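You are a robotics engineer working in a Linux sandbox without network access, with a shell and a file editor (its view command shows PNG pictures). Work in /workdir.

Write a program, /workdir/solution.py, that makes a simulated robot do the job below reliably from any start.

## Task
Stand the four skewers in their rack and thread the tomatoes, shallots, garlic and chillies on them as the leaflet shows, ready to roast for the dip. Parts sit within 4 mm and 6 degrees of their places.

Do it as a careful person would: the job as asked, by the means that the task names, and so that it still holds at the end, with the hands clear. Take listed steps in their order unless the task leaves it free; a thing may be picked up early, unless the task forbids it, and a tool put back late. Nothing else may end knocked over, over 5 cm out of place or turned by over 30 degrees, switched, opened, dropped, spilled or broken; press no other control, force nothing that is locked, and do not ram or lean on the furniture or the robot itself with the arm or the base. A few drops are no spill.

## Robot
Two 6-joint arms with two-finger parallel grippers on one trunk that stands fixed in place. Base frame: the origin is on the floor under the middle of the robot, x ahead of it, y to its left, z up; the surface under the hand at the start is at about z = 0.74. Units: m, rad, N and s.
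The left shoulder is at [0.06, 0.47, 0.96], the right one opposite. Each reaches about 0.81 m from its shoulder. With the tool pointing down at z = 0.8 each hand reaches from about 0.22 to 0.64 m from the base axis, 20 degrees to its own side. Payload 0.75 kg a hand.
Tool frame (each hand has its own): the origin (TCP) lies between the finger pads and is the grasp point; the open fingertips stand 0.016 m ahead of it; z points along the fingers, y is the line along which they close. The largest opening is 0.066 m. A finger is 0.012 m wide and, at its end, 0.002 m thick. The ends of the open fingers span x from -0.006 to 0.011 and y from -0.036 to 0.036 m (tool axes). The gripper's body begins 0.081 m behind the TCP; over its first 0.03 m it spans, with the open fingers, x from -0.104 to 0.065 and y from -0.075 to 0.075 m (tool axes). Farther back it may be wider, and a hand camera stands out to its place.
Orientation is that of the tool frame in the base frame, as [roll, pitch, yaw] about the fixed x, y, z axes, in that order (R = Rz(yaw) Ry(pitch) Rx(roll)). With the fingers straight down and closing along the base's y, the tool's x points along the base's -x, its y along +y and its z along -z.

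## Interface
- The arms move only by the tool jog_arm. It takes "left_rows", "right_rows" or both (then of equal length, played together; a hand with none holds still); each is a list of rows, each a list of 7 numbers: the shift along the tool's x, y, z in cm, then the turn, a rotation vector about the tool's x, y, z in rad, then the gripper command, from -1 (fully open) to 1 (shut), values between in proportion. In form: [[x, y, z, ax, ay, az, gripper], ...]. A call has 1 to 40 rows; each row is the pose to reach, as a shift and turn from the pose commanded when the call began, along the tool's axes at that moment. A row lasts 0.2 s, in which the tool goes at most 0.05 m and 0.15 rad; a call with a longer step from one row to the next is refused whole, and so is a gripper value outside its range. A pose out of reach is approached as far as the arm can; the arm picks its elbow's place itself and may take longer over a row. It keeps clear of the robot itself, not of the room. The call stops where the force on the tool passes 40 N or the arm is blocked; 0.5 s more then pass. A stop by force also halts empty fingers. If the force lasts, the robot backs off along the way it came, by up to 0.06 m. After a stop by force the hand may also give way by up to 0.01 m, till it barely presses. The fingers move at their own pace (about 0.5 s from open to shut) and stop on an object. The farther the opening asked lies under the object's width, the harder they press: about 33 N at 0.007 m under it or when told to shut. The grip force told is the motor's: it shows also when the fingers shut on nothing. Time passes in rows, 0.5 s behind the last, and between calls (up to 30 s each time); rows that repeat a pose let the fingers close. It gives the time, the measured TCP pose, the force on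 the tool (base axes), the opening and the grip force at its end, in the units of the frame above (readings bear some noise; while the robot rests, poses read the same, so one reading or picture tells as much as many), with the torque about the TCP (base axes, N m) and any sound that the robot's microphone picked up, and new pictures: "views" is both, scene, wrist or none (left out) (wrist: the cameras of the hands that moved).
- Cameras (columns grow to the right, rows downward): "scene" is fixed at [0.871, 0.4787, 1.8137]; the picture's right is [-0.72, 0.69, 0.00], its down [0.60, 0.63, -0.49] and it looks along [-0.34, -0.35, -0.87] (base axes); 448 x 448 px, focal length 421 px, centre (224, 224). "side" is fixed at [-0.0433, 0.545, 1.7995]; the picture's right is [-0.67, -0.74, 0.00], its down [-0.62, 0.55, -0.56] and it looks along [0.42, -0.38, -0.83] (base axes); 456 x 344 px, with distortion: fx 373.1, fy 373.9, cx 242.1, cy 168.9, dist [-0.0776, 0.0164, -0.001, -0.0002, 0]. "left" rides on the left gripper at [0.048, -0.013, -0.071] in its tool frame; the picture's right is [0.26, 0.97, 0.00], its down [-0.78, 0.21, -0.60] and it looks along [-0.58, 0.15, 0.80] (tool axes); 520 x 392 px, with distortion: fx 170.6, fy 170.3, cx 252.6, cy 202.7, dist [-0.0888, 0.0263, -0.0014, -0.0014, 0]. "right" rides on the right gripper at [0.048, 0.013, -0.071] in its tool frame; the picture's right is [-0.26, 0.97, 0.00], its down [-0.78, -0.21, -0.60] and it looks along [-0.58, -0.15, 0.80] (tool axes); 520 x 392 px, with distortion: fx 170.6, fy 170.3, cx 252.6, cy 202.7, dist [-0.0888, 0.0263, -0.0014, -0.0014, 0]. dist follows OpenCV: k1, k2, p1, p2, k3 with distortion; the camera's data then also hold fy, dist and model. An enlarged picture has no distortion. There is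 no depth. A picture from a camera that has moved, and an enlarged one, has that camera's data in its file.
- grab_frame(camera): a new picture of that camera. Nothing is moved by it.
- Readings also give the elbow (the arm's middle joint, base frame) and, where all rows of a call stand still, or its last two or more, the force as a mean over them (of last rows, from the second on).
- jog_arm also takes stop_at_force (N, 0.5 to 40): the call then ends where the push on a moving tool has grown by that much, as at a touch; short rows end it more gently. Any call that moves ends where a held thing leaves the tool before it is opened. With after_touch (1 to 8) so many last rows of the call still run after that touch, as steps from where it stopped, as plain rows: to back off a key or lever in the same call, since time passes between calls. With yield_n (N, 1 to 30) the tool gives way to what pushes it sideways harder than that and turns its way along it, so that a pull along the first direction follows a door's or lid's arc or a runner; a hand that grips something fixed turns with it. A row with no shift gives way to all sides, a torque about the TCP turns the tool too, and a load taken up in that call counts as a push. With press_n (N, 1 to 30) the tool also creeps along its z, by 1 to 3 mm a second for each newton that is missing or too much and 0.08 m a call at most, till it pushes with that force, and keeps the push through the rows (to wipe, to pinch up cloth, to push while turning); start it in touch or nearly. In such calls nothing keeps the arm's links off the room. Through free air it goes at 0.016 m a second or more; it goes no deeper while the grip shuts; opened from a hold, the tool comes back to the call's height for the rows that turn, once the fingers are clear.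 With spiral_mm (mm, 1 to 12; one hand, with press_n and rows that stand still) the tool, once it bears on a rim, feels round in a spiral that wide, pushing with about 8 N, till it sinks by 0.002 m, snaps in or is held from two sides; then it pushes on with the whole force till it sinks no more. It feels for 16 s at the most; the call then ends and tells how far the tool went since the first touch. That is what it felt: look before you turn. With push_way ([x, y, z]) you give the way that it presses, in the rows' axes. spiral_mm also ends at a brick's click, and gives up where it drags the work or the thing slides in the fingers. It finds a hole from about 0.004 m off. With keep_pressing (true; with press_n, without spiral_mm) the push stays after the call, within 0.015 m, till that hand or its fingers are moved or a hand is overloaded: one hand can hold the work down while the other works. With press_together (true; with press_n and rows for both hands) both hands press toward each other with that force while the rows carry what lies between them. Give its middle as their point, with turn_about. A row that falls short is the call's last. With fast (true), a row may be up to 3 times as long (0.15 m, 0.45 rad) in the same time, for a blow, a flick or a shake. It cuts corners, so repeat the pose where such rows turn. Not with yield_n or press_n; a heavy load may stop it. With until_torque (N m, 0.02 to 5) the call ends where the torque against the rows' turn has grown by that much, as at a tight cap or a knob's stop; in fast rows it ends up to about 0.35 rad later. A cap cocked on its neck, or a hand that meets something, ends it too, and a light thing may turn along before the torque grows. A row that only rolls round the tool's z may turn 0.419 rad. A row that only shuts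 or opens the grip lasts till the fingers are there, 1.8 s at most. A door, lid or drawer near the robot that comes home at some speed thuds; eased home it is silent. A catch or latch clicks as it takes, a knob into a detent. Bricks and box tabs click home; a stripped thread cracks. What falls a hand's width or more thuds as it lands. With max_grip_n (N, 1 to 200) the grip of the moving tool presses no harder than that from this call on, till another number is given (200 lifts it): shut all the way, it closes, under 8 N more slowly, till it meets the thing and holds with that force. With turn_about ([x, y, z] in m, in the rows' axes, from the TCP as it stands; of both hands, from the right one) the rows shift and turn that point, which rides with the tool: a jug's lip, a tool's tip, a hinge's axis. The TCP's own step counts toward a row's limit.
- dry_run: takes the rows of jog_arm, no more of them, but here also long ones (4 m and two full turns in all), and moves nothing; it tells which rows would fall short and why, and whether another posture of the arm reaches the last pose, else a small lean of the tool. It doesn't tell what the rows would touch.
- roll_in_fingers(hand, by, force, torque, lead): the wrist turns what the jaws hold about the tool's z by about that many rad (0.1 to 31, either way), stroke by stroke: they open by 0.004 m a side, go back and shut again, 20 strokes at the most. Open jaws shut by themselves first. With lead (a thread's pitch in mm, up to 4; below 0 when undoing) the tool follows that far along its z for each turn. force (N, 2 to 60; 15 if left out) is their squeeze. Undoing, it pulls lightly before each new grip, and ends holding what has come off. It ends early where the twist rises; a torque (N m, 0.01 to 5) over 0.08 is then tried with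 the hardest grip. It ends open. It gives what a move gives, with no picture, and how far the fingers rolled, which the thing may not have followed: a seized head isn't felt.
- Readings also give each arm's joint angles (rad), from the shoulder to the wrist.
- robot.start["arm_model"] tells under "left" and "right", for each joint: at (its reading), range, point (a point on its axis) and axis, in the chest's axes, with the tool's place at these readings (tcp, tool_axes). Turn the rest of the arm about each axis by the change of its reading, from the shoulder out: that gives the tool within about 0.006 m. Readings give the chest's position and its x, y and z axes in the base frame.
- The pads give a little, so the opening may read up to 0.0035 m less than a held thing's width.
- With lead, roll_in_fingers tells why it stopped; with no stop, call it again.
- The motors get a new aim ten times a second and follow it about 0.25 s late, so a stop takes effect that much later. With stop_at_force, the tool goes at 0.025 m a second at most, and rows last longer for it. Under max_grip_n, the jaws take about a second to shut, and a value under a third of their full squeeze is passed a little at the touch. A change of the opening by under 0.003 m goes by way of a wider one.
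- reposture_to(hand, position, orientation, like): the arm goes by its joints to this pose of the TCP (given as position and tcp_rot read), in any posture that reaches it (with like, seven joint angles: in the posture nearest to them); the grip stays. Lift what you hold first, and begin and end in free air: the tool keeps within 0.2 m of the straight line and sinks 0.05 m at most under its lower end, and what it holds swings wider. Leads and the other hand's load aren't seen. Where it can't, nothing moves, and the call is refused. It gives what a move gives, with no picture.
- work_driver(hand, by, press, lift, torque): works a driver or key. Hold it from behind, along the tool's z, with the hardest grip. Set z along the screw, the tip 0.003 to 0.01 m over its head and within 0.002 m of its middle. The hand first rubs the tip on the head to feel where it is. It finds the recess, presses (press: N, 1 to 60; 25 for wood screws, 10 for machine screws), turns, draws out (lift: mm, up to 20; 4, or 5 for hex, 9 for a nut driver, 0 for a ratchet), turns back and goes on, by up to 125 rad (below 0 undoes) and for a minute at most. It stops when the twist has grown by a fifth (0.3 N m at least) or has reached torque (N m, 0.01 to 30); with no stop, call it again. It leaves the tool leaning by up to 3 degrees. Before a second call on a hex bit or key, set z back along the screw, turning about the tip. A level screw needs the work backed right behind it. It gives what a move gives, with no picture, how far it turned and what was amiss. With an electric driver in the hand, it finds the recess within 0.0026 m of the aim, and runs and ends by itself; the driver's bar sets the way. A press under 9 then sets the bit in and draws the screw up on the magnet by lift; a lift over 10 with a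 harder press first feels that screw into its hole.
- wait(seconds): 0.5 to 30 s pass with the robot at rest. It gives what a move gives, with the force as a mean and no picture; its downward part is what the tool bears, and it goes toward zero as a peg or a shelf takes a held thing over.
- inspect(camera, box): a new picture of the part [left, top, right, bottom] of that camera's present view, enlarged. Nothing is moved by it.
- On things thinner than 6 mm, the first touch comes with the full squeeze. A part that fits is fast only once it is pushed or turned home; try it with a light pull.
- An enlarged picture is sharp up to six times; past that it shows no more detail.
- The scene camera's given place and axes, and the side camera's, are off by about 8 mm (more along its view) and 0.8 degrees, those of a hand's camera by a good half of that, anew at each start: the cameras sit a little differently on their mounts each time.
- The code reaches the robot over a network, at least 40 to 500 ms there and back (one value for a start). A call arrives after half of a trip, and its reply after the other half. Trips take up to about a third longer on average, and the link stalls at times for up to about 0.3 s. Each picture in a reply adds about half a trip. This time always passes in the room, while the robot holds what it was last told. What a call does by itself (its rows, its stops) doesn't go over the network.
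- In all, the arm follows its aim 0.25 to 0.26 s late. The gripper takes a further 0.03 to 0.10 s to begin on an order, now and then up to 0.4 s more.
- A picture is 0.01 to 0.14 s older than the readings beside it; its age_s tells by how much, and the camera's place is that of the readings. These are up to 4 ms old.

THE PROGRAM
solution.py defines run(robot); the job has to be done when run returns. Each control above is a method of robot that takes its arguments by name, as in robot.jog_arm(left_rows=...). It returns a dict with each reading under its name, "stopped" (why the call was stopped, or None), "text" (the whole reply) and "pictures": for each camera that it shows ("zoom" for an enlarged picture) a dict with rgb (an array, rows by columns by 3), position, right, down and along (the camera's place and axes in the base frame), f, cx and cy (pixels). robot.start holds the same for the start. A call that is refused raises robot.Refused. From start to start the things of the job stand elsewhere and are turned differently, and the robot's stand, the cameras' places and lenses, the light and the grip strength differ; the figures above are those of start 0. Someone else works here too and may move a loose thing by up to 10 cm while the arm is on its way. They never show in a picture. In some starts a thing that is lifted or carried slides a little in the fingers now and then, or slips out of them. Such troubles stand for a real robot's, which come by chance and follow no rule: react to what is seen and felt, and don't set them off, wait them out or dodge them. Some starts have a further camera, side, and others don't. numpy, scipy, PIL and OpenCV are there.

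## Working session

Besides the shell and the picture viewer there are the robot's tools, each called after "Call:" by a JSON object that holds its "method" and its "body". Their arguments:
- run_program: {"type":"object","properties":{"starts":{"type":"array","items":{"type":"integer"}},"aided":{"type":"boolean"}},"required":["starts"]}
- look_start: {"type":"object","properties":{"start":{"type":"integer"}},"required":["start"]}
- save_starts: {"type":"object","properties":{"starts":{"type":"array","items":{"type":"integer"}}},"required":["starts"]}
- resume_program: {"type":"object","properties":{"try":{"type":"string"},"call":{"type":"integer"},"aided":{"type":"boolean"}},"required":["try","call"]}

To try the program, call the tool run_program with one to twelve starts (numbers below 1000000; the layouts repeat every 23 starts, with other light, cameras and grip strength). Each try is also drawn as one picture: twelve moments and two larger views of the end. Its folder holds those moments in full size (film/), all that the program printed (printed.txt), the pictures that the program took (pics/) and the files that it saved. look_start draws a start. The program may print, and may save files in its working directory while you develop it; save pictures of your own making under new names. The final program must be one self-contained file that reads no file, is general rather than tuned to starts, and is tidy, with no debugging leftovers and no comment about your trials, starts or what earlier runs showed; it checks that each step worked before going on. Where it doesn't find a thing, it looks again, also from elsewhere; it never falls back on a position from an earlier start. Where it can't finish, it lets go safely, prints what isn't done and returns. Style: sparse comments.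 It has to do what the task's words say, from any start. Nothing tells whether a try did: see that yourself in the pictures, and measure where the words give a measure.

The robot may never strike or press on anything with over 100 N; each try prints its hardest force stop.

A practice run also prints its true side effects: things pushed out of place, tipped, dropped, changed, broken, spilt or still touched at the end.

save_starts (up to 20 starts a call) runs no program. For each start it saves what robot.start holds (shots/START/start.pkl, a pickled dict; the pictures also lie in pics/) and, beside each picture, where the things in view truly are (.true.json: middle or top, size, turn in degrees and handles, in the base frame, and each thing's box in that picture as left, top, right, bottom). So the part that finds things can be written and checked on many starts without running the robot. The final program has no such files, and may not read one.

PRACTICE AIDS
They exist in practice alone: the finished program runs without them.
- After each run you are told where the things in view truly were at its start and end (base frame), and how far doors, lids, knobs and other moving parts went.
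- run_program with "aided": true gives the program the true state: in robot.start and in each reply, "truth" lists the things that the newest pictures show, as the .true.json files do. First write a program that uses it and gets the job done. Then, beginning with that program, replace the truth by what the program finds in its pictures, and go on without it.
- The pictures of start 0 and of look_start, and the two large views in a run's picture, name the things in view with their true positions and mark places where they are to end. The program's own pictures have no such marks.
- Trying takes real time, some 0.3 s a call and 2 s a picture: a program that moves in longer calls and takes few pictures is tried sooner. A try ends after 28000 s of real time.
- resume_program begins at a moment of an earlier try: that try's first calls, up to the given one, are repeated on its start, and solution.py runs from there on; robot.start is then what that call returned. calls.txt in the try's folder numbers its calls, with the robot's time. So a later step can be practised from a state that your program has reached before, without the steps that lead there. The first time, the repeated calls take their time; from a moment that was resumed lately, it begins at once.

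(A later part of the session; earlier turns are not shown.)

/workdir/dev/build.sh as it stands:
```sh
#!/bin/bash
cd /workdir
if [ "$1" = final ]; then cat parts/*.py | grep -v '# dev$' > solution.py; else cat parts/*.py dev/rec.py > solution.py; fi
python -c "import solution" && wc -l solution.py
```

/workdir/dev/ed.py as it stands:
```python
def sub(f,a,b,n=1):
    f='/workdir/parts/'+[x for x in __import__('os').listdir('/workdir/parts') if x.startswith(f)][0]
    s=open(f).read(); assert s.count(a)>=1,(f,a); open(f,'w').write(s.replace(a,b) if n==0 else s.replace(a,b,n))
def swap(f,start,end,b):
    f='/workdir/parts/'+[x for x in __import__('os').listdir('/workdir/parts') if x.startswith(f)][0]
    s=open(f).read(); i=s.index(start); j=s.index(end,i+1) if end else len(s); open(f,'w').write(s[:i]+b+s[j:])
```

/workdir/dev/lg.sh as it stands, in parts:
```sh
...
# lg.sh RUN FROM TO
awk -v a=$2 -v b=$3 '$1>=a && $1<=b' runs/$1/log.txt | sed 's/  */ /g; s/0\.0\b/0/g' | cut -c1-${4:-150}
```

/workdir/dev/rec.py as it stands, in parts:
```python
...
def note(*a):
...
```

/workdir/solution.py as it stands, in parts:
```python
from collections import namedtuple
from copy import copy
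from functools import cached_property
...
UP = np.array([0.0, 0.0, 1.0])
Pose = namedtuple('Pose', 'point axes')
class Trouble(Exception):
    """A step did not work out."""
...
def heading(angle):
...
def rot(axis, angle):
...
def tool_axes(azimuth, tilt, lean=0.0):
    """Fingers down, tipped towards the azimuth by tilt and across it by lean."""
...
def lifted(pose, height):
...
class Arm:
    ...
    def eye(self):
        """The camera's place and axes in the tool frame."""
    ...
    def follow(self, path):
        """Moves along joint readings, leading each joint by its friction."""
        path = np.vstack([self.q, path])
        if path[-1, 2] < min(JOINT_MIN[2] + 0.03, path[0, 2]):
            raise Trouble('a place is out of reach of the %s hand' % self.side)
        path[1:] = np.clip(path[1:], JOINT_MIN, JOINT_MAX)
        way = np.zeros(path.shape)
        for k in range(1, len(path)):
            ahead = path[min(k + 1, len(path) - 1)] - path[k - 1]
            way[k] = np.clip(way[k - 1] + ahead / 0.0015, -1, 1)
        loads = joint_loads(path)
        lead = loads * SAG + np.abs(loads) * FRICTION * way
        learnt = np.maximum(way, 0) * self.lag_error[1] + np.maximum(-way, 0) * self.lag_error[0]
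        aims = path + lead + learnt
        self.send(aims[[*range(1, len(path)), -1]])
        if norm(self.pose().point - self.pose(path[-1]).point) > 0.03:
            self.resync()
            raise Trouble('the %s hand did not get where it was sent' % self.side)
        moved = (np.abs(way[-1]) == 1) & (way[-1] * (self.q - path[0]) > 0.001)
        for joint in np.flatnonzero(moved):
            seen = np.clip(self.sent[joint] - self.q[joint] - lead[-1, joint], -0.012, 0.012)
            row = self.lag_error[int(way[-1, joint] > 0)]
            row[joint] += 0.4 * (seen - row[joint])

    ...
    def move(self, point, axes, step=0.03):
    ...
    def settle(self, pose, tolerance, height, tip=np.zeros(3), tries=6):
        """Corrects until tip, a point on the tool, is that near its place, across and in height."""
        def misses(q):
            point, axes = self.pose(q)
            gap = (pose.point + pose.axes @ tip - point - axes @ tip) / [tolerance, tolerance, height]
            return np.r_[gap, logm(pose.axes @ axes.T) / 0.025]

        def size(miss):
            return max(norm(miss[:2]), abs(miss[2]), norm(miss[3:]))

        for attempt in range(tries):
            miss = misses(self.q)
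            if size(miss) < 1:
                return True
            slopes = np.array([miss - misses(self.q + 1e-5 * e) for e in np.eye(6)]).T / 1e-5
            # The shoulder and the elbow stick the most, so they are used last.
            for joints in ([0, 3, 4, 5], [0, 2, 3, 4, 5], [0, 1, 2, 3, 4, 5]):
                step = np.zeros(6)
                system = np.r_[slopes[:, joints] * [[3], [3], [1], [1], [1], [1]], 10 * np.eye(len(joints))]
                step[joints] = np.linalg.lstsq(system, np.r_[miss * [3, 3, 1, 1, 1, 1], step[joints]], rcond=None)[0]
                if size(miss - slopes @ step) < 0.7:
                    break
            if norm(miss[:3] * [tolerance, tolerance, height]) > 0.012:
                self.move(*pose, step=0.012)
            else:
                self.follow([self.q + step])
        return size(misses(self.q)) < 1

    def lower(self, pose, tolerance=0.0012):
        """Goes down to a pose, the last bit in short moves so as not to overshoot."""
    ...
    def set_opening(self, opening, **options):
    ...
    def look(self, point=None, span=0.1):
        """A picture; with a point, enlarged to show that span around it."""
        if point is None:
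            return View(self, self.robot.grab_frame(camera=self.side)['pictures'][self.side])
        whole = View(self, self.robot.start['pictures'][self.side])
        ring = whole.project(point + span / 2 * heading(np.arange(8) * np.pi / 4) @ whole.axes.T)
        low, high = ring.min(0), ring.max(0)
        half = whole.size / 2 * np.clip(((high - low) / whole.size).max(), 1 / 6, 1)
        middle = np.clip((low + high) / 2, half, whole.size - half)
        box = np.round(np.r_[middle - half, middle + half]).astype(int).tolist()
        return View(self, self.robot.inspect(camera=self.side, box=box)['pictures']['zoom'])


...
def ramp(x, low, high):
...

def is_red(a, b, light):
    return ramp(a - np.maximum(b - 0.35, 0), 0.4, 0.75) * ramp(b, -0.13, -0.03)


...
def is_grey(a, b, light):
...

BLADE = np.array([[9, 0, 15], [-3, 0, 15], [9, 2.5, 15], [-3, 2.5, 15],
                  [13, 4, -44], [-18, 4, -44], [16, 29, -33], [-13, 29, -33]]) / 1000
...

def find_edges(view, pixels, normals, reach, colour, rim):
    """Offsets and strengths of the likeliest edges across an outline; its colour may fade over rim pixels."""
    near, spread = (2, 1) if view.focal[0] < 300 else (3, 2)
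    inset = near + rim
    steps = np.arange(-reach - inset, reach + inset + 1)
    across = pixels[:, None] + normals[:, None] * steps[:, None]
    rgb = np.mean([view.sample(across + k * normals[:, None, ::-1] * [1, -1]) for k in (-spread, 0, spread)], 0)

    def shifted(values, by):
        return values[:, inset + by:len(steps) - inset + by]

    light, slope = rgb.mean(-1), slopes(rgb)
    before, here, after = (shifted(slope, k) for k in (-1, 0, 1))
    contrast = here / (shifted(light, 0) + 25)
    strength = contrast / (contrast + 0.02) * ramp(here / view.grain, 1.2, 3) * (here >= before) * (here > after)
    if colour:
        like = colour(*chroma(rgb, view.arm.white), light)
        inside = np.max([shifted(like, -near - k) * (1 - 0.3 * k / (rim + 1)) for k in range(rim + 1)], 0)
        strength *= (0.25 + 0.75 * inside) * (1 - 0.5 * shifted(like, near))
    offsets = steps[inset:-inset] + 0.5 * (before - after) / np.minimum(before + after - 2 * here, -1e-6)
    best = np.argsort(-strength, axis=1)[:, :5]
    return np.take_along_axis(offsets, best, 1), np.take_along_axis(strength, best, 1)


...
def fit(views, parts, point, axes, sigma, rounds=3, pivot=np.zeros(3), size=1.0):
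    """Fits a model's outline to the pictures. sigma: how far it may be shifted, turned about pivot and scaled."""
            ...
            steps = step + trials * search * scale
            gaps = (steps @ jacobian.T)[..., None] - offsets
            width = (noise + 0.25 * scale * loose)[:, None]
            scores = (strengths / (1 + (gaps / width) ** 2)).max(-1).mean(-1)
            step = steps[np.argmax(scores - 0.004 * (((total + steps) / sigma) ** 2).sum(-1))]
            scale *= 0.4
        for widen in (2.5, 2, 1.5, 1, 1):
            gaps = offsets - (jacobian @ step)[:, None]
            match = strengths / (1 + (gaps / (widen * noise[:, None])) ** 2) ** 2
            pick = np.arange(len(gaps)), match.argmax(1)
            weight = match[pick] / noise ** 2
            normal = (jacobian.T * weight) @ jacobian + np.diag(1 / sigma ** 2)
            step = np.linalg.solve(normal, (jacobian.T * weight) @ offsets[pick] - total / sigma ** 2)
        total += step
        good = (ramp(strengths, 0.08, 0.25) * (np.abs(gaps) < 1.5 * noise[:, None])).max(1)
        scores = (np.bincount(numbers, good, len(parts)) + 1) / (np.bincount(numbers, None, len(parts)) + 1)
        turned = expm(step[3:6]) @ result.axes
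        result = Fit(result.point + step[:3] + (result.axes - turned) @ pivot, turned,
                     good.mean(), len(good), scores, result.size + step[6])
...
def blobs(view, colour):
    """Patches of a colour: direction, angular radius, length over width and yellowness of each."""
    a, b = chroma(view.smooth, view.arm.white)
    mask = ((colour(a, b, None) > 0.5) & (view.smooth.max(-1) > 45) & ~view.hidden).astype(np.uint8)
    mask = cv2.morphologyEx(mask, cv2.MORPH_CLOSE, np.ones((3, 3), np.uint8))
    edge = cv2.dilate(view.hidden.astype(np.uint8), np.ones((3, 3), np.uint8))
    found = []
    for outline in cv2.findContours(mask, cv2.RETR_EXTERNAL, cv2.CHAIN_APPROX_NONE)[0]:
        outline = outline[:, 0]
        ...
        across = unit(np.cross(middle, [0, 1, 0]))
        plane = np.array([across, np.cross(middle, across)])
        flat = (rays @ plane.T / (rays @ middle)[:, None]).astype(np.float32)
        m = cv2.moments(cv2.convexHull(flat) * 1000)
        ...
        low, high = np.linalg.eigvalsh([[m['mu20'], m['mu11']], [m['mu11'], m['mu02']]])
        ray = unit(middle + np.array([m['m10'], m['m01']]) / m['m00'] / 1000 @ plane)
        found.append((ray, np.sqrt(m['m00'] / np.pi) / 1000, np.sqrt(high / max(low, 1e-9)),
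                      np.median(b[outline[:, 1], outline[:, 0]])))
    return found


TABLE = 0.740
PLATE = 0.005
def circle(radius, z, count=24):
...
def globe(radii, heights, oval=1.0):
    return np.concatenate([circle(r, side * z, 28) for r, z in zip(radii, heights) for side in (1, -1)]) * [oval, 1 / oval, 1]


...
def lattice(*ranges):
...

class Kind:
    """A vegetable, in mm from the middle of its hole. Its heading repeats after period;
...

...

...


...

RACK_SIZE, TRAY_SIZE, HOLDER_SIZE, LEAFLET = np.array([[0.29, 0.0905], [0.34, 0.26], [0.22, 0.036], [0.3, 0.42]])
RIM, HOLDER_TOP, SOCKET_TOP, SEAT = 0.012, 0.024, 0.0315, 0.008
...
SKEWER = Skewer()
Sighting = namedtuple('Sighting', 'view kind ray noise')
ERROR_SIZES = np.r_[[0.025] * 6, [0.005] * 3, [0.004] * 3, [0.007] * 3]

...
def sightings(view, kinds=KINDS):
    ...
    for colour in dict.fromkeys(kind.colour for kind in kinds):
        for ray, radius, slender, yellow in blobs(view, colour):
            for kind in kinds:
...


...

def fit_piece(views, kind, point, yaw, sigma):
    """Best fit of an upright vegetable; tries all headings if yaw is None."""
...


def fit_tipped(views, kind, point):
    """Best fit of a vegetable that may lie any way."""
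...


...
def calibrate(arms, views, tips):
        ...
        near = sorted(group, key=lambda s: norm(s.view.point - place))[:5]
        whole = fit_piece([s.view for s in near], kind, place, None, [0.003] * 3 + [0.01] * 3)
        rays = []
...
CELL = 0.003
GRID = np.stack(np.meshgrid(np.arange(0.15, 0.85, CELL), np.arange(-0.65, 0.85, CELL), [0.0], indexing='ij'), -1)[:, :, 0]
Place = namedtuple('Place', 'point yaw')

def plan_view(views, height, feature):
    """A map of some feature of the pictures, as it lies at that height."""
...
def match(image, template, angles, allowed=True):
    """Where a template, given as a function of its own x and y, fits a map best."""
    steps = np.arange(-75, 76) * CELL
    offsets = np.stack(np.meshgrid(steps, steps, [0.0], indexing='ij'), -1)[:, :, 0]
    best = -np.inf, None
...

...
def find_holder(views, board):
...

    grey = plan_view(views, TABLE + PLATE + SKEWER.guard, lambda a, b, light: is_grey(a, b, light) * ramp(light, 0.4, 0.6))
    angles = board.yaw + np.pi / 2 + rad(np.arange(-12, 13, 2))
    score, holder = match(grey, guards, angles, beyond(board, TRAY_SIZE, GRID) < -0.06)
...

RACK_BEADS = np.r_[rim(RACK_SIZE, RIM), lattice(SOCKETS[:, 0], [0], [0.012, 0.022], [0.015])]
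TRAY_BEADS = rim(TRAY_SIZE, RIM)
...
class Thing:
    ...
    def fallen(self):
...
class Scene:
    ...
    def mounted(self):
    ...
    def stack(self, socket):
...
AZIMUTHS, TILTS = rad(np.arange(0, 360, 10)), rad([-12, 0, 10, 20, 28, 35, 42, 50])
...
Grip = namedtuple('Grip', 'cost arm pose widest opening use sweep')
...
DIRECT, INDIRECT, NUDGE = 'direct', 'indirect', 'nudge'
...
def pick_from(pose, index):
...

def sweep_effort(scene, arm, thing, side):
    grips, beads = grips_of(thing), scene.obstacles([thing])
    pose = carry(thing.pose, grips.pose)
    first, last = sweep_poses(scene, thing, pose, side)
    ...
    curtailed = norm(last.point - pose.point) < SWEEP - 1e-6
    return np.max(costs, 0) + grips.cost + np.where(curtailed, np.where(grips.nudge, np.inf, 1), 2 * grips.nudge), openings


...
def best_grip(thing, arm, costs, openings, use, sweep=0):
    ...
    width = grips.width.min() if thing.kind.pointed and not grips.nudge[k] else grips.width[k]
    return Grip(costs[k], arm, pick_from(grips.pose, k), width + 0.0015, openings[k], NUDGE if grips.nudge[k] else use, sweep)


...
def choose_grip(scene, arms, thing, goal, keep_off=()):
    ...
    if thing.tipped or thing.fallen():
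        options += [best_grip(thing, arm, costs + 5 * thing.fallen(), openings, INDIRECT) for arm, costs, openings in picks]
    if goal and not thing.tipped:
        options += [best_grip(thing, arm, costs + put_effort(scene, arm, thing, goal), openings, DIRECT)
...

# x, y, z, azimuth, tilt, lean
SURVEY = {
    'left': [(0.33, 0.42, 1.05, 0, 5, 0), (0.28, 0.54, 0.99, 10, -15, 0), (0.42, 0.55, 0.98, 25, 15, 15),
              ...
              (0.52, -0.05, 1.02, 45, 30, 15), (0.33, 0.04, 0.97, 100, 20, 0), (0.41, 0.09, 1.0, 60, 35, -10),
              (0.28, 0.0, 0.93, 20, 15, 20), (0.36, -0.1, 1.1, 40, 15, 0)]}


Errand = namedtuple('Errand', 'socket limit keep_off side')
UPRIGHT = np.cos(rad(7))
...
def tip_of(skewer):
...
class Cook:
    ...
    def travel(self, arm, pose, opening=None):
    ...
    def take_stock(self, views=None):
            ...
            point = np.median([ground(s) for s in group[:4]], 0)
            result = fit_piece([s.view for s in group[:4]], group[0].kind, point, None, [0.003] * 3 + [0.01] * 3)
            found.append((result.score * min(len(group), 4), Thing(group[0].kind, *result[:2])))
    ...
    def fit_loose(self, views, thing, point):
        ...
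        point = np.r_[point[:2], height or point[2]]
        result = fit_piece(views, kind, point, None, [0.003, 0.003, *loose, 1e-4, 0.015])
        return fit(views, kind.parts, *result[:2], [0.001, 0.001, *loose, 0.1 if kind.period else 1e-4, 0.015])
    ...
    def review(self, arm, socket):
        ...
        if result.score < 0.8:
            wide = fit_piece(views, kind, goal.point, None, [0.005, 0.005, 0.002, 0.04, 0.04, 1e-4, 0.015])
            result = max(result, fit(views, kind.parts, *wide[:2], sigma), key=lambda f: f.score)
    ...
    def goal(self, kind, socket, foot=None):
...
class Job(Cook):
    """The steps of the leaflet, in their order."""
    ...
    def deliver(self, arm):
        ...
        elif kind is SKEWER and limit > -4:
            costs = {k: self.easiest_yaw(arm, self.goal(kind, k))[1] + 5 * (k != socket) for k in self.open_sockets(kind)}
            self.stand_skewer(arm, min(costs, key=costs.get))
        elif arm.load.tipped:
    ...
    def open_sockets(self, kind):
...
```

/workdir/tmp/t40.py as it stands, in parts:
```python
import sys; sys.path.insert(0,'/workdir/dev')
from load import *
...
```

```bash
cd /workdir && cat > tmp/edit21.py <<'E'
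import sys; sys.path.insert(0,'/workdir/dev')
from ed import *
sub('10', "from collections import namedtuple\n", '''"""Stands four skewers in their rack and threads a tomato, a shallot, a garlic clove and a chilli on each.

The arms first tour the table, which calibrates them and maps everything. The rack is drawn into the reach of both,
and the steps of the leaflet follow in their order. Each thing is measured with a hand camera before it is gripped,
in the fingers and in its place; a step that fails is planned afresh from what is then seen.
"""
from collections import namedtuple
''')
sub('20', """        moved = (np.abs(way[-1]) == 1) & (way[-1] * (self.q - path[0]) > 0.001)
        for joint in np.flatnonzero(moved):""", """        driven = (np.abs(way[-1]) == 1) & (way[-1] * (self.q - path[0]) > 0.001)
        for joint in np.flatnonzero(driven):""")
sub('20', "for attempt in range(tries):", "for _ in range(tries):")
sub('20', """            if size(miss) < 1:
                return True
            slopes = np""", """            if size(miss) < 1:
                return
            jacobian = np""")
sub('20', "np.r_[slopes[:, joints] *", "np.r_[jacobian[:, joints] *")
sub('20', "size(miss - slopes @ step)", "size(miss - jacobian @ step)")
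sub('20', "        return size(misses(self.q)) < 1\n", "")
sub('20', "        box = np.round(", "        window = np.round(")
sub('20', "box=box)", "box=window)")
sub('30', "colour, rim):\n    \"\"\"Offsets and strengths of the likeliest edges across an outline; its colour may fade over rim pixels.", "colour, fringe):\n    \"\"\"Offsets and strengths of the likeliest edges across an outline; its colour may fade over fringe pixels.")
sub('30', "inset = near + rim", "inset = near + fringe")
sub('30', "(1 - 0.3 * k / (rim + 1)) for k in range(rim + 1)", "(1 - 0.3 * k / (fringe + 1)) for k in range(fringe + 1)")
sub('30', """            match = strengths / (1 + (gaps / (widen * noise[:, None])) ** 2) ** 2
            pick = np.arange(len(gaps)), match.argmax(1)
            weight = match[pick] / noise ** 2""", """            support = strengths / (1 + (gaps / (widen * noise[:, None])) ** 2) ** 2
            pick = np.arange(len(gaps)), support.argmax(1)
            weight = support[pick] / noise ** 2""")
sub('30', "direction, angular radius, length over width and yellowness of each.", "direction, angular radius and length over width of each.")
sub('30', """np.sqrt(high / max(low, 1e-9)),
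                      np.median(b[outline[:, 1], outline[:, 0]])))""", "np.sqrt(high / max(low, 1e-9))))")
sub('30', "def is_red(a, b, light):", "# Colour tests: each takes redness, yellowness and lightness, and gives 0 to 1.\ndef is_red(a, b, light):")
sub('30', "BLADE = np.array(", "# A finger's two convex pieces in the tool frame, with y from its pad.\nBLADE = np.array(")
sub('50', "slender, yellow in", "slender in")
sub('40', """    return np.concatenate([circle(r, side * z, 28) for r, z in zip(radii, heights) for side in (1, -1)]) * [oval, 1 / oval, 1]""",
"""    rings = [circle(r, side * z, 28) for r, z in zip(radii, heights) for side in (1, -1)]
    return np.concatenate(rings) * [oval, 1 / oval, 1]""")
swap('50', "def fit_piece(", "def fit_tipped(", '''def fit_piece(views, kind, point, sigma):
    """Best fit of an upright vegetable with any heading."""
    parts = kind.parts[:1]
    if not kind.period:
        return fit(views, parts, point, np.eye(3), sigma)
    starts = np.arange(0, kind.period, np.pi / 4)
    fits = [fit(views, parts, point, rot(2, a), np.r_[sigma[:5], 0.25, sigma[6:]], 2) for a in starts]
    best = max(fits, key=lambda f: f.score)
    return fit(views, parts, best.point, best.axes, np.r_[sigma[:5], 0.1, sigma[6:]])


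''')
sub('50', "kind, place, None, [", "kind, place, [")
sub('80', "group[0].kind, point, None, [", "group[0].kind, point, [")
sub('80', "fit_piece(views, kind, point, None, [", "fit_piece(views, kind, point, [")
sub('80', "fit_piece(views, kind, goal.point, None, [", "fit_piece(views, kind, goal.point, [")
sub('50', "ERROR_SIZES = ", "# An arm's errors: joint offsets, shift of its base, shift and turn of its camera.\nERROR_SIZES = ")
sub('55', "GRID = np.stack(np.meshgrid(np.arange(0.15, 0.85, CELL), np.arange(-0.65, 0.85, CELL), [0.0], indexing='ij'), -1)[:, :, 0]\n",
 "GRID = plane(np.arange(0.15, 0.85, CELL), np.arange(-0.65, 0.85, CELL))\n")
sub('55', "offsets = np.stack(np.meshgrid(steps, steps, [0.0], indexing='ij'), -1)[:, :, 0]", "offsets = plane(steps, steps)")
sub('40', "class Kind:", '''def plane(xs, ys):
    return lattice(xs, ys, [0.0]).reshape(len(xs), len(ys), 3)


class Kind:''')
sub('30', """        plane = np.array([across, np.cross(middle, across)])
        flat = (rays @ plane.T""", """        basis = np.array([across, np.cross(middle, across)])
        flat = (rays @ basis.T""")
sub('30', "/ 1000 @ plane)", "/ 1000 @ basis)")
sub('55', """    grey = plan_view(views, TABLE + PLATE + SKEWER.guard, lambda a, b, light: is_grey(a, b, light) * ramp(light, 0.4, 0.6))
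""", """    def steel(a, b, light):
        return is_grey(a, b, light) * ramp(light, 0.4, 0.6)

    grey = plan_view(views, TABLE + PLATE + SKEWER.guard, steel)
""")
sub('70', """    return np.max(costs, 0) + grips.cost + np.where(curtailed, np.where(grips.nudge, np.inf, 1), 2 * grips.nudge), openings
""", """    extra = np.where(curtailed, np.where(grips.nudge, np.inf, 1), 2 * grips.nudge)
    return np.max(costs, 0) + grips.cost + extra, openings
""")
sub('70', """    return Grip(costs[k], arm, pick_from(grips.pose, k), width + 0.0015, openings[k], NUDGE if grips.nudge[k] else use, sweep)
""", """    use = NUDGE if grips.nudge[k] else use
    return Grip(costs[k], arm, pick_from(grips.pose, k), width + 0.0015, openings[k], use, sweep)
""")
sub('70', """costs + 5 * thing.fallen(), openings, INDIRECT) for arm, costs, openings in picks]""", """costs + 5 * thing.fallen(), openings, INDIRECT)
                    for arm, costs, openings in picks]""")
sub('70', "def sweep_effort(scene, arm, thing, side):\n", 'def sweep_effort(scene, arm, thing, side):\n    """The effort of each grip that first sweeps a thing towards that side, and its opening."""\n')
sub('80', """[1] + 5 * (k != socket) for k in self.open_sockets(kind)}""", """[1] + 5 * (k != socket)
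                     for k in self.open_sockets(kind)}""")
sub('80', "Errand = namedtuple(", "# What a load was taken up for; limit is the most effort at which it still goes straight to its socket.\nErrand = namedtuple(")
sub('80', "# x, y, z, azimuth, tilt, lean\n", "# Tool poses of the tour over the table: x, y, z, azimuth, tilt, lean.\n")
sub('80', """              (0.28, 0.0, 0.93, 20, 15, 20), (0.36, -0.1, 1.1, 40, 15, 0)]}


""", """              (0.28, 0.0, 0.93, 20, 15, 20), (0.36, -0.1, 1.1, 40, 15, 0)]}
""")
sub('60', "RACK_BEADS = ", "# Obstacles are sets of beads: x, y, z, radius.\nRACK_BEADS = ")
sub('42', "RACK_SIZE, TRAY_SIZE", "# Sizes of the fixtures, and the angle from the rack's length at which the leaflet shows the tips.\nRACK_SIZE, TRAY_SIZE")
E
cp -r parts tmp/parts_028; python tmp/edit21.py && dev/build.sh final && python dev/lint.py | grep -v "unused in is_\|^comments"; grep -n "Sizes of the fixtures" -B4 -A3 solution.py | cut -c1-100; cat dev/rec.py | head -60
```

```text
2387 solution.py
unused globals ['run']
unused attrs []
unused in find_trays {'a', 'b'}
unused in find_leaflet {'a', 'b'}
unused in held {'hold'}
unused in lines {'a', 'b'}
undefined {'guard', 'disc'}
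688-    [[0, 0, 0, 8], [-8, 0.5, 0, 8], [8, 0, 0, 7.5], [-16, 1.5, 0, 7], [16, 1, 0, 5.5], [-23, 3, 
689-     [24, 2.5, 0, 4], [-29, 5, 0, 4], [-34, 8, 0, 3]], loft([-26, -35.6], [3.8, 9], [4, 1.6], [4
690-KINDS = TOMATO, SHALLOT, GARLIC, CHILLI
691-
692:# Sizes of the fixtures, and the angle from the rack's length at which the leaflet shows the tip
693-RACK_SIZE, TRAY_SIZE, HOLDER_SIZE, LEAFLET = np.array([[0.29, 0.0905], [0.34, 0.26], [0.22, 0.03
694-RIM, HOLDER_TOP, SOCKET_TOP, SEAT = 0.012, 0.024, 0.0315, 0.008
695-SOCKETS = np.array([-1.5, -0.5, 0.5, 1.5])[:, None] * [0.07, 0, 0]


# ---- dev only ----
import pickle as _pk, traceback as _tb
LOG = []
TEXT = []
def _fmt(x):
    if isinstance(x, (float, np.floating)): return '%.3g' % x if abs(x) < 1 else '%.1f' % x
    if isinstance(x, np.ndarray): return '[' + ' '.join(_fmt(float(v)) if np.abs(x).max() < 1 else '%.1f' % v for v in x.ravel()) + ']'
    return str(x)
def note(*a):
    TEXT.append('%d ' % (len(_REC[0].calls) - 1) + ' '.join(_fmt(x) for x in a))
def trace(tag, result, before):
    note('    ~' + tag, '%.2f/%d' % (result.score, result.count), '(%s) x%.3f' % (' '.join('%.1f' % v for v in result.scores[:2]), result.size), np.round((result.point - before[0]) * 1000, 1) + 0.0, np.round(np.degrees(logm(result.axes @ before[1].T)), 1) + 0.0)
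    LOG.append((tag, len(_REC[0].calls) - 1, tuple(result), tuple(before)))
def audit(thing):
    truth = next((c[2]['truth'] for c in _REC[0].calls[::-1] if isinstance(c[2], dict) and c[2].get('truth')), [])
    c = thing.point + (0.081 * thing.pose.axes[:, 2] if thing.kind is SKEWER else 0)
    ts = [t for t in truth if thing.kind.name in t['name'] and 'rack' not in t['name'] and norm(np.array(t['centre']) - c) < 0.03]
    if ts:
        t = min(ts, key=lambda t: norm(np.array(t['centre']) - c))
        TEXT[-1] += ' | vs true %s yaw %.0f tilt %.0f/%d' % (np.round((c - t['centre']) * 1000).astype(int), np.degrees(wrap(yaw_of(thing.pose.axes) - rad(t['yaw']), thing.kind.period or 1e-9)), np.degrees(np.arccos(min(thing.pose.axes[2, 2], 1))), t['tilt'])
def _strip(r):
    if not isinstance(r, dict): return r
    o = dict(r)
    if o.get('pictures'): o['pictures'] = {k: {a: b for a, b in v.items() if a != 'rgb'} for k, v in o['pictures'].items()}
    return o
def _by():
    import sys
    f = sys._getframe(2); n = []
    while f and len(n) < 7: n.append(f.f_code.co_name); f = f.f_back
    return n
class _Rec:
    def __init__(s, robot):
        s._r = robot; s.start = robot.start; s.Refused = robot.Refused; s.calls = [('start', {}, _strip(robot.start))]
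    def __getattr__(s, name):
        f = getattr(s._r, name)
        def g(**kw):
            try: r = f(**kw)
            except s.Refused as e:
                s.calls.append((name, kw, 'refused: %s' % e)); raise
            s.calls.append((name, dict(kw, _by=_by()), _strip(r))); return r
        return g
def _plain(x):
    if isinstance(x, (tuple, list)): return [_plain(v) for v in x]
    return x
_run = run
_REC = [None]
def run(robot):
    rec = _REC[0] = _Rec(robot)
    try: _run(rec)
    except Exception:
        TEXT.append(_tb.format_exc()); print(_tb.format_exc()[-300:])
    finally:
        if not getattr(robot, 'replay', None) is True:
            _pk.dump((rec.calls, _plain(LOG)), open('rec.pkl', 'wb')); open('log.txt', 'w').write('\n'.join(TEXT) + '\n')
```

```bash
cd /workdir && cat > dev/exp6.py <<'E'

_adv = Job.advance
_KNOCKS = [14, 18]
def _knocking(self):
    if _KNOCKS and len(self.scene.mounted()) >= _KNOCKS[0] and not self.active.load and not self.unchecked:
        _KNOCKS.pop(0)
        stack = max((self.scene.stack(k) for k in range(4)), key=len)
        socket = stack[0].socket
        tip = tip_of(stack[0])
        poses = Pose(np.tile(tip + 0.004 * UP, (36, 1)), tool_axes(AZIMUTHS, 0 * AZIMUTHS))
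        spare = np.array([np.min([a.spare(*poses), a.spare(*lifted(poses, 0.04)), a.spare(poses.point, rot(2, 0.5) @ poses.axes)], 0) for a in self.arms])
        i, k = np.unravel_index(spare.argmax(), spare.shape)
        arm, pose = self.arms[i], pick_from(poses, k)
        self.travel(arm, lifted(pose, 0.04), 0.03)
        arm.settle(lifted(pose, 0.03), 0.001, 0.004)
        arm.lower(pose)
        arm.set_opening(0, max_grip_n=15)
        arm.move(arm.pose().point, rot(2, 0.5) @ arm.pose().axes)
        note('KNOCK', socket, len(stack), arm.width)
        raise Trouble('injected knock')
    return _adv(self)
Job.advance = _knocking
E
cat parts/*.py dev/rec.py dev/exp6.py > solution.py && python -c "import solution"
```

```text
(no output)
```

Call:
{"method": "run_program", "body": {"starts": [4,16,17,18], "aided": true}}

```text
start 4: the program ran to its end; ended at 1533 s after 1055 calls; force stops 0; side effects: none; picture: runs/029_start4/film.png
truly, at the start (base frame, m): skewer rack middle [0.474, 0.02, 0.756], turned -168.0 degrees; skewer middle [0.527, -0.18, 0.826], turned -90.0 degrees; skewer middle [0.527, -0.24, 0.826], turned -90.0 degrees; skewer middle [0.527, -0.3, 0.826], turned -90.0 degrees; skewer middle [0.527, -0.36, 0.826], turned -90.0 degrees; small tomato middle [0.402, 0.571, 0.756], turned 19.0 degrees; small tomato middle [0.545, 0.552, 0.756], turned 158.0 degrees; small tomato middle [0.43, 0.161, 0.756], turned 144.0 degrees; small tomato middle [0.727, 0.276, 0.756], turned 124.0 degrees; shallot middle [0.414, 0.422, 0.758], turned 48.0 degrees; shallot middle [0.477, 0.564, 0.753], turned -126.0 degrees; shallot middle [0.342, 0.146, 0.753], turned 155.0 degrees; shallot middle [0.619, 0.55, 0.753],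 turned -9.0 degrees; garlic clove middle [0.657, 0.131, 0.748], turned 101.0 degrees; garlic clove middle [0.359, 0.446, 0.753], turned -61.0 degrees; garlic clove middle [0.369, 0.287, 0.753], turned 73.0 degrees
truly, at the end (base frame, m): skewer rack middle [0.411, 0.064, 0.756], turned -157.0 degrees; skewer middle [0.508, 0.106, 0.829], turned 10.0 degrees; skewer middle [0.379, 0.051, 0.829], turned 28.0 degrees; skewer middle [0.443, 0.078, 0.829], turned -40.0 degrees; skewer middle [0.314, 0.023, 0.829], turned -101.0 degrees; small tomato middle [0.443, 0.079, 0.815], turned 112.0 degrees; small tomato middle [0.315, 0.023, 0.815], turned 128.0 degrees; small tomato middle [0.379, 0.05, 0.815], turned 122.0 degrees; small tomato middle [0.508, 0.105, 0.815], turned 43.0 degrees; shallot middle [0.508, 0.107, 0.845], turned 95.0 degrees; shallot middle [0.315, 0.023, 0.845], turned 94.0 degrees; shallot middle [0.443, 0.079, 0.845], turned -83.0 degrees; shallot middle [0.379, 0.051, 0.845], turned 98.0 degrees; garlic clove middle [0.509, 0.106, 0.867], turned -88.0 degrees; garlic clove middle [0.444, 0.079, 0.867], turned -88.0 degrees; garlic clove middle [0.379, 0.052, 0.867], turned -88.0 degrees
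All four skewers are threaded.
troubles 3

start 16: the program ran to its end; ended at 2151 s after 1266 calls; force stops 0; side effects: none; picture: runs/029_start16/film.png
truly, at the start (base frame, m): skewer rack middle [0.488, 0.135, 0.756], turned -95.0 degrees; skewer middle [0.522, -0.104, 0.826], turned -80.0 degrees; skewer middle [0.533, -0.163, 0.826], turned -80.0 degrees; skewer middle [0.543, -0.223, 0.826], turned -80.0 degrees; skewer middle [0.554, -0.282, 0.826], turned -80.0 degrees; small tomato middle [0.325, 0.447, 0.761], turned 114.0 degrees; small tomato middle [0.512, 0.642, 0.756], turned 84.0 degrees; small tomato middle [0.662, 0.463, 0.756], turned -145.0 degrees; small tomato middle [0.596, 0.279, 0.756], turned 175.0 degrees; shallot middle [0.381, 0.286, 0.753], turned 27.0 degrees; shallot middle [0.524, 0.582, 0.758], turned 59.0 degrees; shallot middle [0.621, 0.083, 0.753], turned 174.0 degrees; shallot middle [0.608, 0.147, 0.753], turned -136.0 degrees; garlic clove middle [0.3, 0.058, 0.748], turned -88.0 degrees; garlic clove middle [0.287, 0.271, 0.748], turned 16.0 degrees; garlic clove middle [0.583, 0.364, 0.753], turned 4.0 degrees
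truly, at the end (base frame, m): skewer rack middle [0.385, 0.056, 0.756], turned -119.0 degrees; skewer middle [0.435, 0.148, 0.829], turned 62.0 degrees; skewer middle [0.334, -0.036, 0.829], turned -76.0 degrees; skewer middle [0.368, 0.025, 0.829], turned 115.0 degrees; skewer middle [0.402, 0.087, 0.829], turned -156.0 degrees; small tomato middle [0.334, -0.036, 0.815], turned 141.0 degrees; small tomato middle [0.369, 0.025, 0.815], turned 36.0 degrees; small tomato middle [0.435, 0.149, 0.815], turned 95.0 degrees; small tomato middle [0.401, 0.086, 0.815], turned -143.0 degrees; shallot middle [0.401, 0.086, 0.845], turned -47.0 degrees; shallot middle [0.369, 0.025, 0.845], turned 134.0 degrees; shallot middle [0.435, 0.147, 0.845], turned 133.0 degrees; shallot middle [0.334, -0.036, 0.845], turned -47.0 degrees; garlic clove middle [0.333, -0.035, 0.867], turned -49.0 degrees; garlic clove middle [0.402, 0.087, 0.867], turned -50.0 degrees; garlic clove middle [0.435, 0.149, 0.867], turned -50.0 degrees
All four skewers are threaded.
troubles 5

start 17: the program ran to its end; ended at 1305 s after 902 calls; force stops 0; side effects: none; picture: runs/029_start17/film.png
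truly, at the start (base frame, m): skewer rack middle [0.442, 0.01, 0.756], turned 3.0 degrees; skewer middle [0.516, -0.146, 0.826], turned -93.0 degrees; skewer middle [0.513, -0.206, 0.826], turned -93.0 degrees; skewer middle [0.509, -0.266, 0.826], turned -93.0 degrees; skewer middle [0.506, -0.326, 0.826], turned -93.0 degrees; small tomato middle [0.767, 0.506, 0.756], turned -130.0 degrees; small tomato middle [0.362, 0.599, 0.756], turned -132.0 degrees; small tomato middle [0.584, 0.345, 0.761], turned 33.0 degrees; small tomato middle [0.581, 0.256, 0.756], turned -101.0 degrees; shallot middle [0.408, 0.41, 0.758], turned -12.0 degrees; shallot middle [0.691, 0.518, 0.753], turned 20.0 degrees; shallot middle [0.469, 0.259, 0.753], turned 173.0 degrees; shallot middle [0.507, 0.18, 0.753], turned -25.0 degrees; garlic clove middle [0.542, 0.128, 0.748], turned 14.0 degrees; garlic clove middle [0.657, 0.317, 0.748], turned -87.0 degrees; garlic clove middle [0.396, 0.513, 0.753], turned 88.0 degrees
truly, at the end (base frame, m): skewer rack middle [0.387, 0.028, 0.756], turned 20.0 degrees; skewer middle [0.288, -0.008, 0.829], turned -93.0 degrees; skewer middle [0.486, 0.063, 0.829], turned -23.0 degrees; skewer middle [0.42, 0.039, 0.829], turned -46.0 degrees; skewer middle [0.354, 0.016, 0.829], turned -2.0 degrees; small tomato middle [0.486, 0.062, 0.815], turned 121.0 degrees; small tomato middle [0.355, 0.016, 0.815], turned 30.0 degrees; small tomato middle [0.419, 0.04, 0.815], turned 130.0 degrees; small tomato middle [0.288, -0.007, 0.815], turned 150.0 degrees; shallot middle [0.355, 0.017, 0.845], turned -90.0 degrees; shallot middle [0.486, 0.064, 0.845], turned -91.0 degrees; shallot middle [0.289, -0.007, 0.845], turned 90.0 degrees;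 shallot middle [0.419, 0.04, 0.845], turned 93.0 degrees; garlic clove middle [0.354, 0.016, 0.867], turned -91.0 degrees; garlic clove middle [0.486, 0.062, 0.867], turned -90.0 degrees; garlic clove middle [0.288, -0.008, 0.867], turned -91.0 degrees
All four skewers are threaded.
troubles 3

start 18: the program ran to its end; ended at 1770 s after 1168 calls; force stops 0; side effects: none; picture: runs/029_start18/film.png
truly, at the start (base frame, m): skewer rack middle [0.504, 0.149, 0.756], turned 92.0 degrees; skewer middle [0.519, -0.06, 0.826], turned -89.0 degrees; skewer middle [0.52, -0.12, 0.826], turned -89.0 degrees; skewer middle [0.52, -0.18, 0.826], turned -89.0 degrees; skewer middle [0.521, -0.24, 0.826], turned -89.0 degrees; small tomato middle [0.428, 0.426, 0.761], turned 45.0 degrees; small tomato middle [0.364, 0.307, 0.756], turned -158.0 degrees; small tomato middle [0.445, 0.678, 0.756], turned -64.0 degrees; small tomato middle [0.6, 0.494, 0.761], turned 13.0 degrees; shallot middle [0.494, 0.46, 0.758], turned -105.0 degrees; shallot middle [0.291, 0.673, 0.753], turned -120.0 degrees; shallot middle [0.371, 0.224, 0.753], turned -103.0 degrees; shallot middle [0.43, 0.524, 0.758], turned 25.0 degrees; garlic clove middle [0.287, 0.252, 0.748], turned 175.0 degrees; garlic clove middle [0.629, 0.299, 0.748], turned -146.0 degrees; garlic clove middle [0.652, 0.379, 0.748], turned -52.0 degrees
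truly, at the end (base frame, m): skewer rack middle [0.375, 0.129, 0.756], turned 122.0 degrees; skewer middle [0.32, 0.219, 0.829], turned -29.0 degrees; skewer middle [0.43, 0.04, 0.829], turned -90.0 degrees; skewer middle [0.393, 0.1, 0.829], turned -97.0 degrees; skewer middle [0.356, 0.159, 0.829], turned -77.0 degrees; small tomato middle [0.393, 0.099, 0.815], turned -145.0 degrees; small tomato middle [0.43, 0.04, 0.815], turned -129.0 degrees; small tomato middle [0.321, 0.219, 0.815], turned -156.0 degrees; small tomato middle [0.357, 0.159, 0.815], turned 16.0 degrees; shallot middle [0.43, 0.04, 0.845], turned 11.0 degrees; shallot middle [0.356, 0.159, 0.845], turned -167.0 degrees; shallot middle [0.393, 0.101, 0.845], turned -167.0 degrees; shallot middle [0.321, 0.219, 0.845], turned -166.0 degrees; garlic clove middle [0.393, 0.101, 0.867], turned 11.0 degrees; garlic clove middle [0.357, 0.16, 0.867], turned 11.0 degrees; garlic clove middle [0.431, 0.04, 0.867], turned 10.0 degrees
All four skewers are threaded.
troubles 2
```

```bash
cd /workdir; for s in 4 16 17 18; do echo == $s; grep -E "KNOCK|TROUBLE|True" runs/029_start$s/log.txt | sed 's/  */ /g' | cut -c1-100; done; grep -E "review shallot" runs/029_start4/log.txt | sed 's/  */ /g'; grep -E "on shallot" runs/029_start4/log.txt | sed 's/  */ /g' | cut -c1-140
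```

```text
== 4
75 TROUBLE a chilli is not where it was
528 KNOCK 1 4 0.0031
528 TROUBLE injected knock
536 review garlic [6.2 2.8 2.0] 27.3 True
557 review shallot [1.6 -0.7 0.6] 4.9 True
581 review shallot [0.543 0.242 0.375] 17.0 True
599 review shallot [0.3 1.1 0.4] 7.6 True
814 KNOCK 2 5 0.0031
814 TROUBLE injected knock
825 review chilli [3.5 2.7 2.1] 28.6 True
849 review garlic [1.1 2.1 2.3] 27.9 True
870 review shallot [0.988 0.938 0.341] 15.2 True
888 review shallot [0.2 1.3 0.6] 8.7 True
== 16
124 TROUBLE the skewer did not go in
549 KNOCK 1 4 0.0025
549 TROUBLE injected knock
557 review garlic [0.2 0.8 1.7] 30.0 True
584 review shallot [0.9 1.9 0.4] 22.6 True
602 review shallot [0.835 0.686 0.425] 6.3 True
655 TROUBLE a garlic is not where it was
745 TROUBLE the fingers did not get down to the garlic
759 review garlic [4.8 -7.0 1.9] 45.7 True
779 review shallot [3.6 -4.8 0.8] 15.1 True
799 review shallot [-0.339 0.11 0.465] 7.3 True
817 review shallot [0.3 1.1 0.5] 4.6 True
993 KNOCK 0 5 0.0029
993 TROUBLE injected knock
998 review chilli [0.5 1.0 2.3] 28.6 True
1029 review garlic [0.0 1.1 1.6] 28.4 True
1050 review shallot [1.2 -0.1 0.4] 20.5 True
1068 review shallot [-0.126 0.678 0.41] 7.1 True
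== 17
259 TROUBLE a tomato is not where it was
539 KNOCK 1 4 0.0023
539 TROUBLE injected knock
547 review garlic [-0.451 0.24 0.326] 26.6 True
573 review shallot [-0.768 0.0609 0.473] 16.7 True
591 review shallot [1.7 0.8 0.6] 7.1 True
807 TROUBLE a place is out of reach of the left hand
== 18
439 review shallot [0.596 -0.223 0.275] 5.6 True
490 review shallot [0.57 -0.316 0.23] -4.1 True
650 KNOCK 1 4 0.0029
650 TROUBLE injected knock
658 review garlic [-0.258 -0.256 0.173] 13.7 True
685 review shallot [-0.232 -0.0594 0.324] 8.2 True
705 review shallot [0.703 -0.155 0.339] 3.5 True
896 KNOCK 0 5 0.0027
896 TROUBLE injected knock
901 review chilli [1.3 0.5 2.3] 27.8 True
933 review garlic [1.6 1.1 1.3] 28.5 True
956 review shallot [0.898 0.0498 0.328] 22.2 True
975 review shallot [0.426 -0.308 0.334] 7.1 True
360 review shallot [1.1 0.6 0.5] -0.852 False
393 review shallot [0.578 0.395 0.438] 1.6 False
427 review shallot [0.0545 -0.261 0.469] 0.11 False
459 review shallot [0.712 -0.818 0.521] 3.4 False
533 review shallot [3.8 2.2 0.3] 1.2 False
557 review shallot [1.6 -0.7 0.6] 4.9 True
575 review shallot [0.922 0.912 0.617] -1.1 False
581 review shallot [0.543 0.242 0.375] 17.0 True
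599 review shallot [0.3 1.1 0.4] 7.6 True
617 review shallot [0.5 1.1 0.5] 2.6 False
870 review shallot [0.988 0.938 0.341] 15.2 True
888 review shallot [0.2 1.3 0.6] 8.7 True
906 review shallot [-0.0972 0.623 0.569] 2.9 False
360 ~on shallot 1.00/80 (1.0 1.0) x1.015 [1.1 0.6 0.5] [-0.1 0.4 -0.9] | vs true [ 5 -2 1] yaw -1 tilt 0/0
393 ~on shallot 1.00/80 (1.0 1.0) x1.013 [0.6 0.4 0.4] [-0.1 0.6 1.6] | vs true [ 6 -3 0] yaw -0 tilt 1/0
427 ~on shallot 1.00/80 (1.0 1.0) x1.013 [0.1 -0.3 0.5] [0 0.6 0.1] | vs true [ 5 -3 0] yaw -1 tilt 1/0
459 ~on shallot 1.00/80 (1.0 1.0) x1.015 [0.7 -0.8 0.5] [0.0 0.4 3.4] | vs true [ 5 -2 1] yaw -3 tilt 0/0
533 ~on shallot 1.00/80 (1.0 1.0) x1.011 [3.8 2.2 0.3] [0.1 0.3 -0.5] | vs true [ 5 -3 0] yaw -1 tilt 0/0
557 ~on shallot 0.99/80 (1.0 1.0) x1.015 [1.6 -0.7 0.6] [0.1 0.7 1.5] | vs true [ 5 -2 1] yaw -2 tilt 1/0
575 ~on shallot 0.98/80 (1.0 1.0) x1.017 [0.9 0.9 0.6] [0.0 0.6 -1.0] | vs true [ 6 -3 1] yaw -2 tilt 1/0
581 ~on shallot 0.99/80 (1.0 1.0) x1.011 [0.5 0.2 0.4] [0.2 0.6 16.9] | vs true [ 6 -2 0] yaw -12 tilt 1/0
599 ~on shallot 1.00/80 (1.0 1.0) x1.013 [0.3 1.1 0.4] [-0.1 0.6 7.7] | vs true [ 6 -3 0] yaw -4 tilt 1/0
617 ~on shallot 0.99/80 (1.0 1.0) x1.013 [0.5 1.1 0.5] [-0.1 0.5 2.6] | vs true [ 6 -3 0] yaw -1 tilt 1/0
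870 ~on shallot 0.95/80 (1.0 1.0) x1.010 [1.0 0.9 0.3] [-0.2 0.1 16.2] | vs true [ 6 -3 1] yaw -15 tilt 0/0
888 ~on shallot 0.99/80 (1.0 1.0) x1.016 [0.2 1.3 0.6] [0.0 0.6 8.9] | vs true [ 5 -3 1] yaw -6 tilt 1/0
906 ~on shallot 0.98/80 (1.0 0.9) x1.016 [-0.1 0.6 0.6] [0.0 0.6 3.0] | vs true [ 6 -2 1] yaw -3 tilt 1/0
```

```bash
cd /workdir && cat dev/frames.py | cut -c1-200; cat runs/022_*/log.txt runs/028_*/log.txt runs/029_*/log.txt | grep -E "~(spot|on) shallot.*vs true" | sed -E 's/.*~(spot|on) shallot.*yaw (-?[0-9]+) tilt ([0-9]+)\/([0-9]+).*/\1 \2 \4/' | awk '$3<5 {v=$2<0?-$2:$2; if (v>7) v=7; h[$1" "v]++} END {for (k in h) print k, h[k]}' | sort
```

```text
"""Rebuilds the views of a recorded run with the current parts; draws traced fits: frames.py RUN k1 k2 ..."""
import sys; sys.path.insert(0,'/workdir/dev'); sys.path.insert(0,'/workdir/tools')
from load import *; from mont import mont
G=lib(); G['note']=lambda *a:None; G['trace']=lambda *a:None; G['LOG']=[]
class Run:
    def __init__(s,d):
        s.d=d; s.calls,s.log=load(d); rb=Fake(s.calls)
        s.arms={k:G['Arm'](rb,k) for k in ('left','right')}
        cal=[l for l in s.log if l[0]=='cal'][0]; s.cal=cal
        for a,e in zip(s.arms.values(),cal[1]): a.errors=e
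        for side,a in s.arms.items():
            ks=[k for k,c in enumerate(s.calls) if c[0]=='grab_frame' and c[1]['camera']==side][:14]
            a.white=G['grey_point']([s.view(k) for k in ks])
        s.traces=[(l[1],l[0],G['Fit'](*l[2]),G['Pose'](*l[3][:2])) for l in s.log if l[0]!='cal' and len(l)==4]
    def view(s,k): return view_of(G,s.arms,s.calls,k,s.calls[k][1]['camera'])
    def frame(s,t):
        v=s.view(t[0]); return v.in_tool() if t[1].startswith('load') else v
def kind_of(tag):
    return {k.name:k for k in (*G['KINDS'],G['SKEWER'])}.get(tag.split()[-1])
def parts_of(tag):
    return kind_of(tag).parts if kind_of(tag) else [G['RACK_PLATE']]+G['RACK_RINGS']
def draw(view,parts,poses,gamma=0.7,mask=True):
    im=((view.rgb[...,::-1]/255.)**gamma*255).astype(np.uint8).copy()
    if mask: cv2.drawContours(im,cv2.findContours(view.hidden.astype(np.uint8),cv2.RETR_LIST,cv2.CHAIN_APPROX_NONE)[0],-1,(255,128,0),1)
    for pose,c in zip(poses[::-1],((0,255,0),(0,255,255))):
        for part in parts:
            if part.facing is not None and (view.point-pose[0])@pose[1]@part.facing<0: continue
            for u in view.project(G['silhouette'](view,pose[0]+part.points@pose[1].T,part.count)[0]):
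                if np.abs(u).max()<2000: cv2.circle(im,tuple((u*8).round().astype(int)),8,c,-1,cv2.LINE_AA,3)
    return im
def show(run,ks,out='/workdir/tmp/a.png',cols=3,scale=1.0):
    ims=[];names=[]
    for k in ks:
        ts=[t for t in run.traces if t[0]==k]
        if ts:
            t=ts[-1]; ims.append(draw(run.frame(t),parts_of(t[1]),[t[2]])); names.append('%d %s %.2f'%(k,t[1],t[2].score))
        else: ims.append(draw(run.view(k),[],[])); names.append(str(k))
    mont(ims,out,cols,scale,names)
def why(view,parts,pose):
    """green: good edge; red: none near; blue: near but weak"""
    im=draw(view,[],[])
    for part in parts:
        pts,along=G['silhouette'](view,pose[0]+part.points@pose[1].T,part.count); keep=view.sees(pts)
        if part.behind is not None:
            cover=cv2.convexHull(view.flat(pose[0]+part.behind@pose[1].T).astype(np.float32))
            keep&=[cv2.pointPolygonTest(cover,p,True)<-0.005 for p in view.flat(pts).tolist()]
        e=G['measure']([view],[part],pose[0],pose[1],np.zeros(3),np.array([3e-4]*3+[0]*4))
        if not e: continue
        near=np.abs(e[1])<1.5*e[3][:,None]; st=(e[2]*near).max(1)
        for u,s in zip(view.project(pts[keep]),st):
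            cv2.circle(im,tuple((u*8).round().astype(int)),14,(0,255,0) if s>0.2 else (255,100,0) if s>0.03 else (0,0,255),-1,cv2.LINE_AA,3)
    return im
if __name__=='__main__': show(Run(sys.argv[1]),[int(a) for a in sys.argv[2:]])
on -0 26
on 0 18
on 1 63
on 2 19
on 3 10
on 4 1
on 5 1
on 6 1
on 7 8
spot -0 38
spot 0 30
spot 1 147
spot 2 48
spot 3 11
spot 4 1
spot 5 1
spot 6 1
spot 7 8
```

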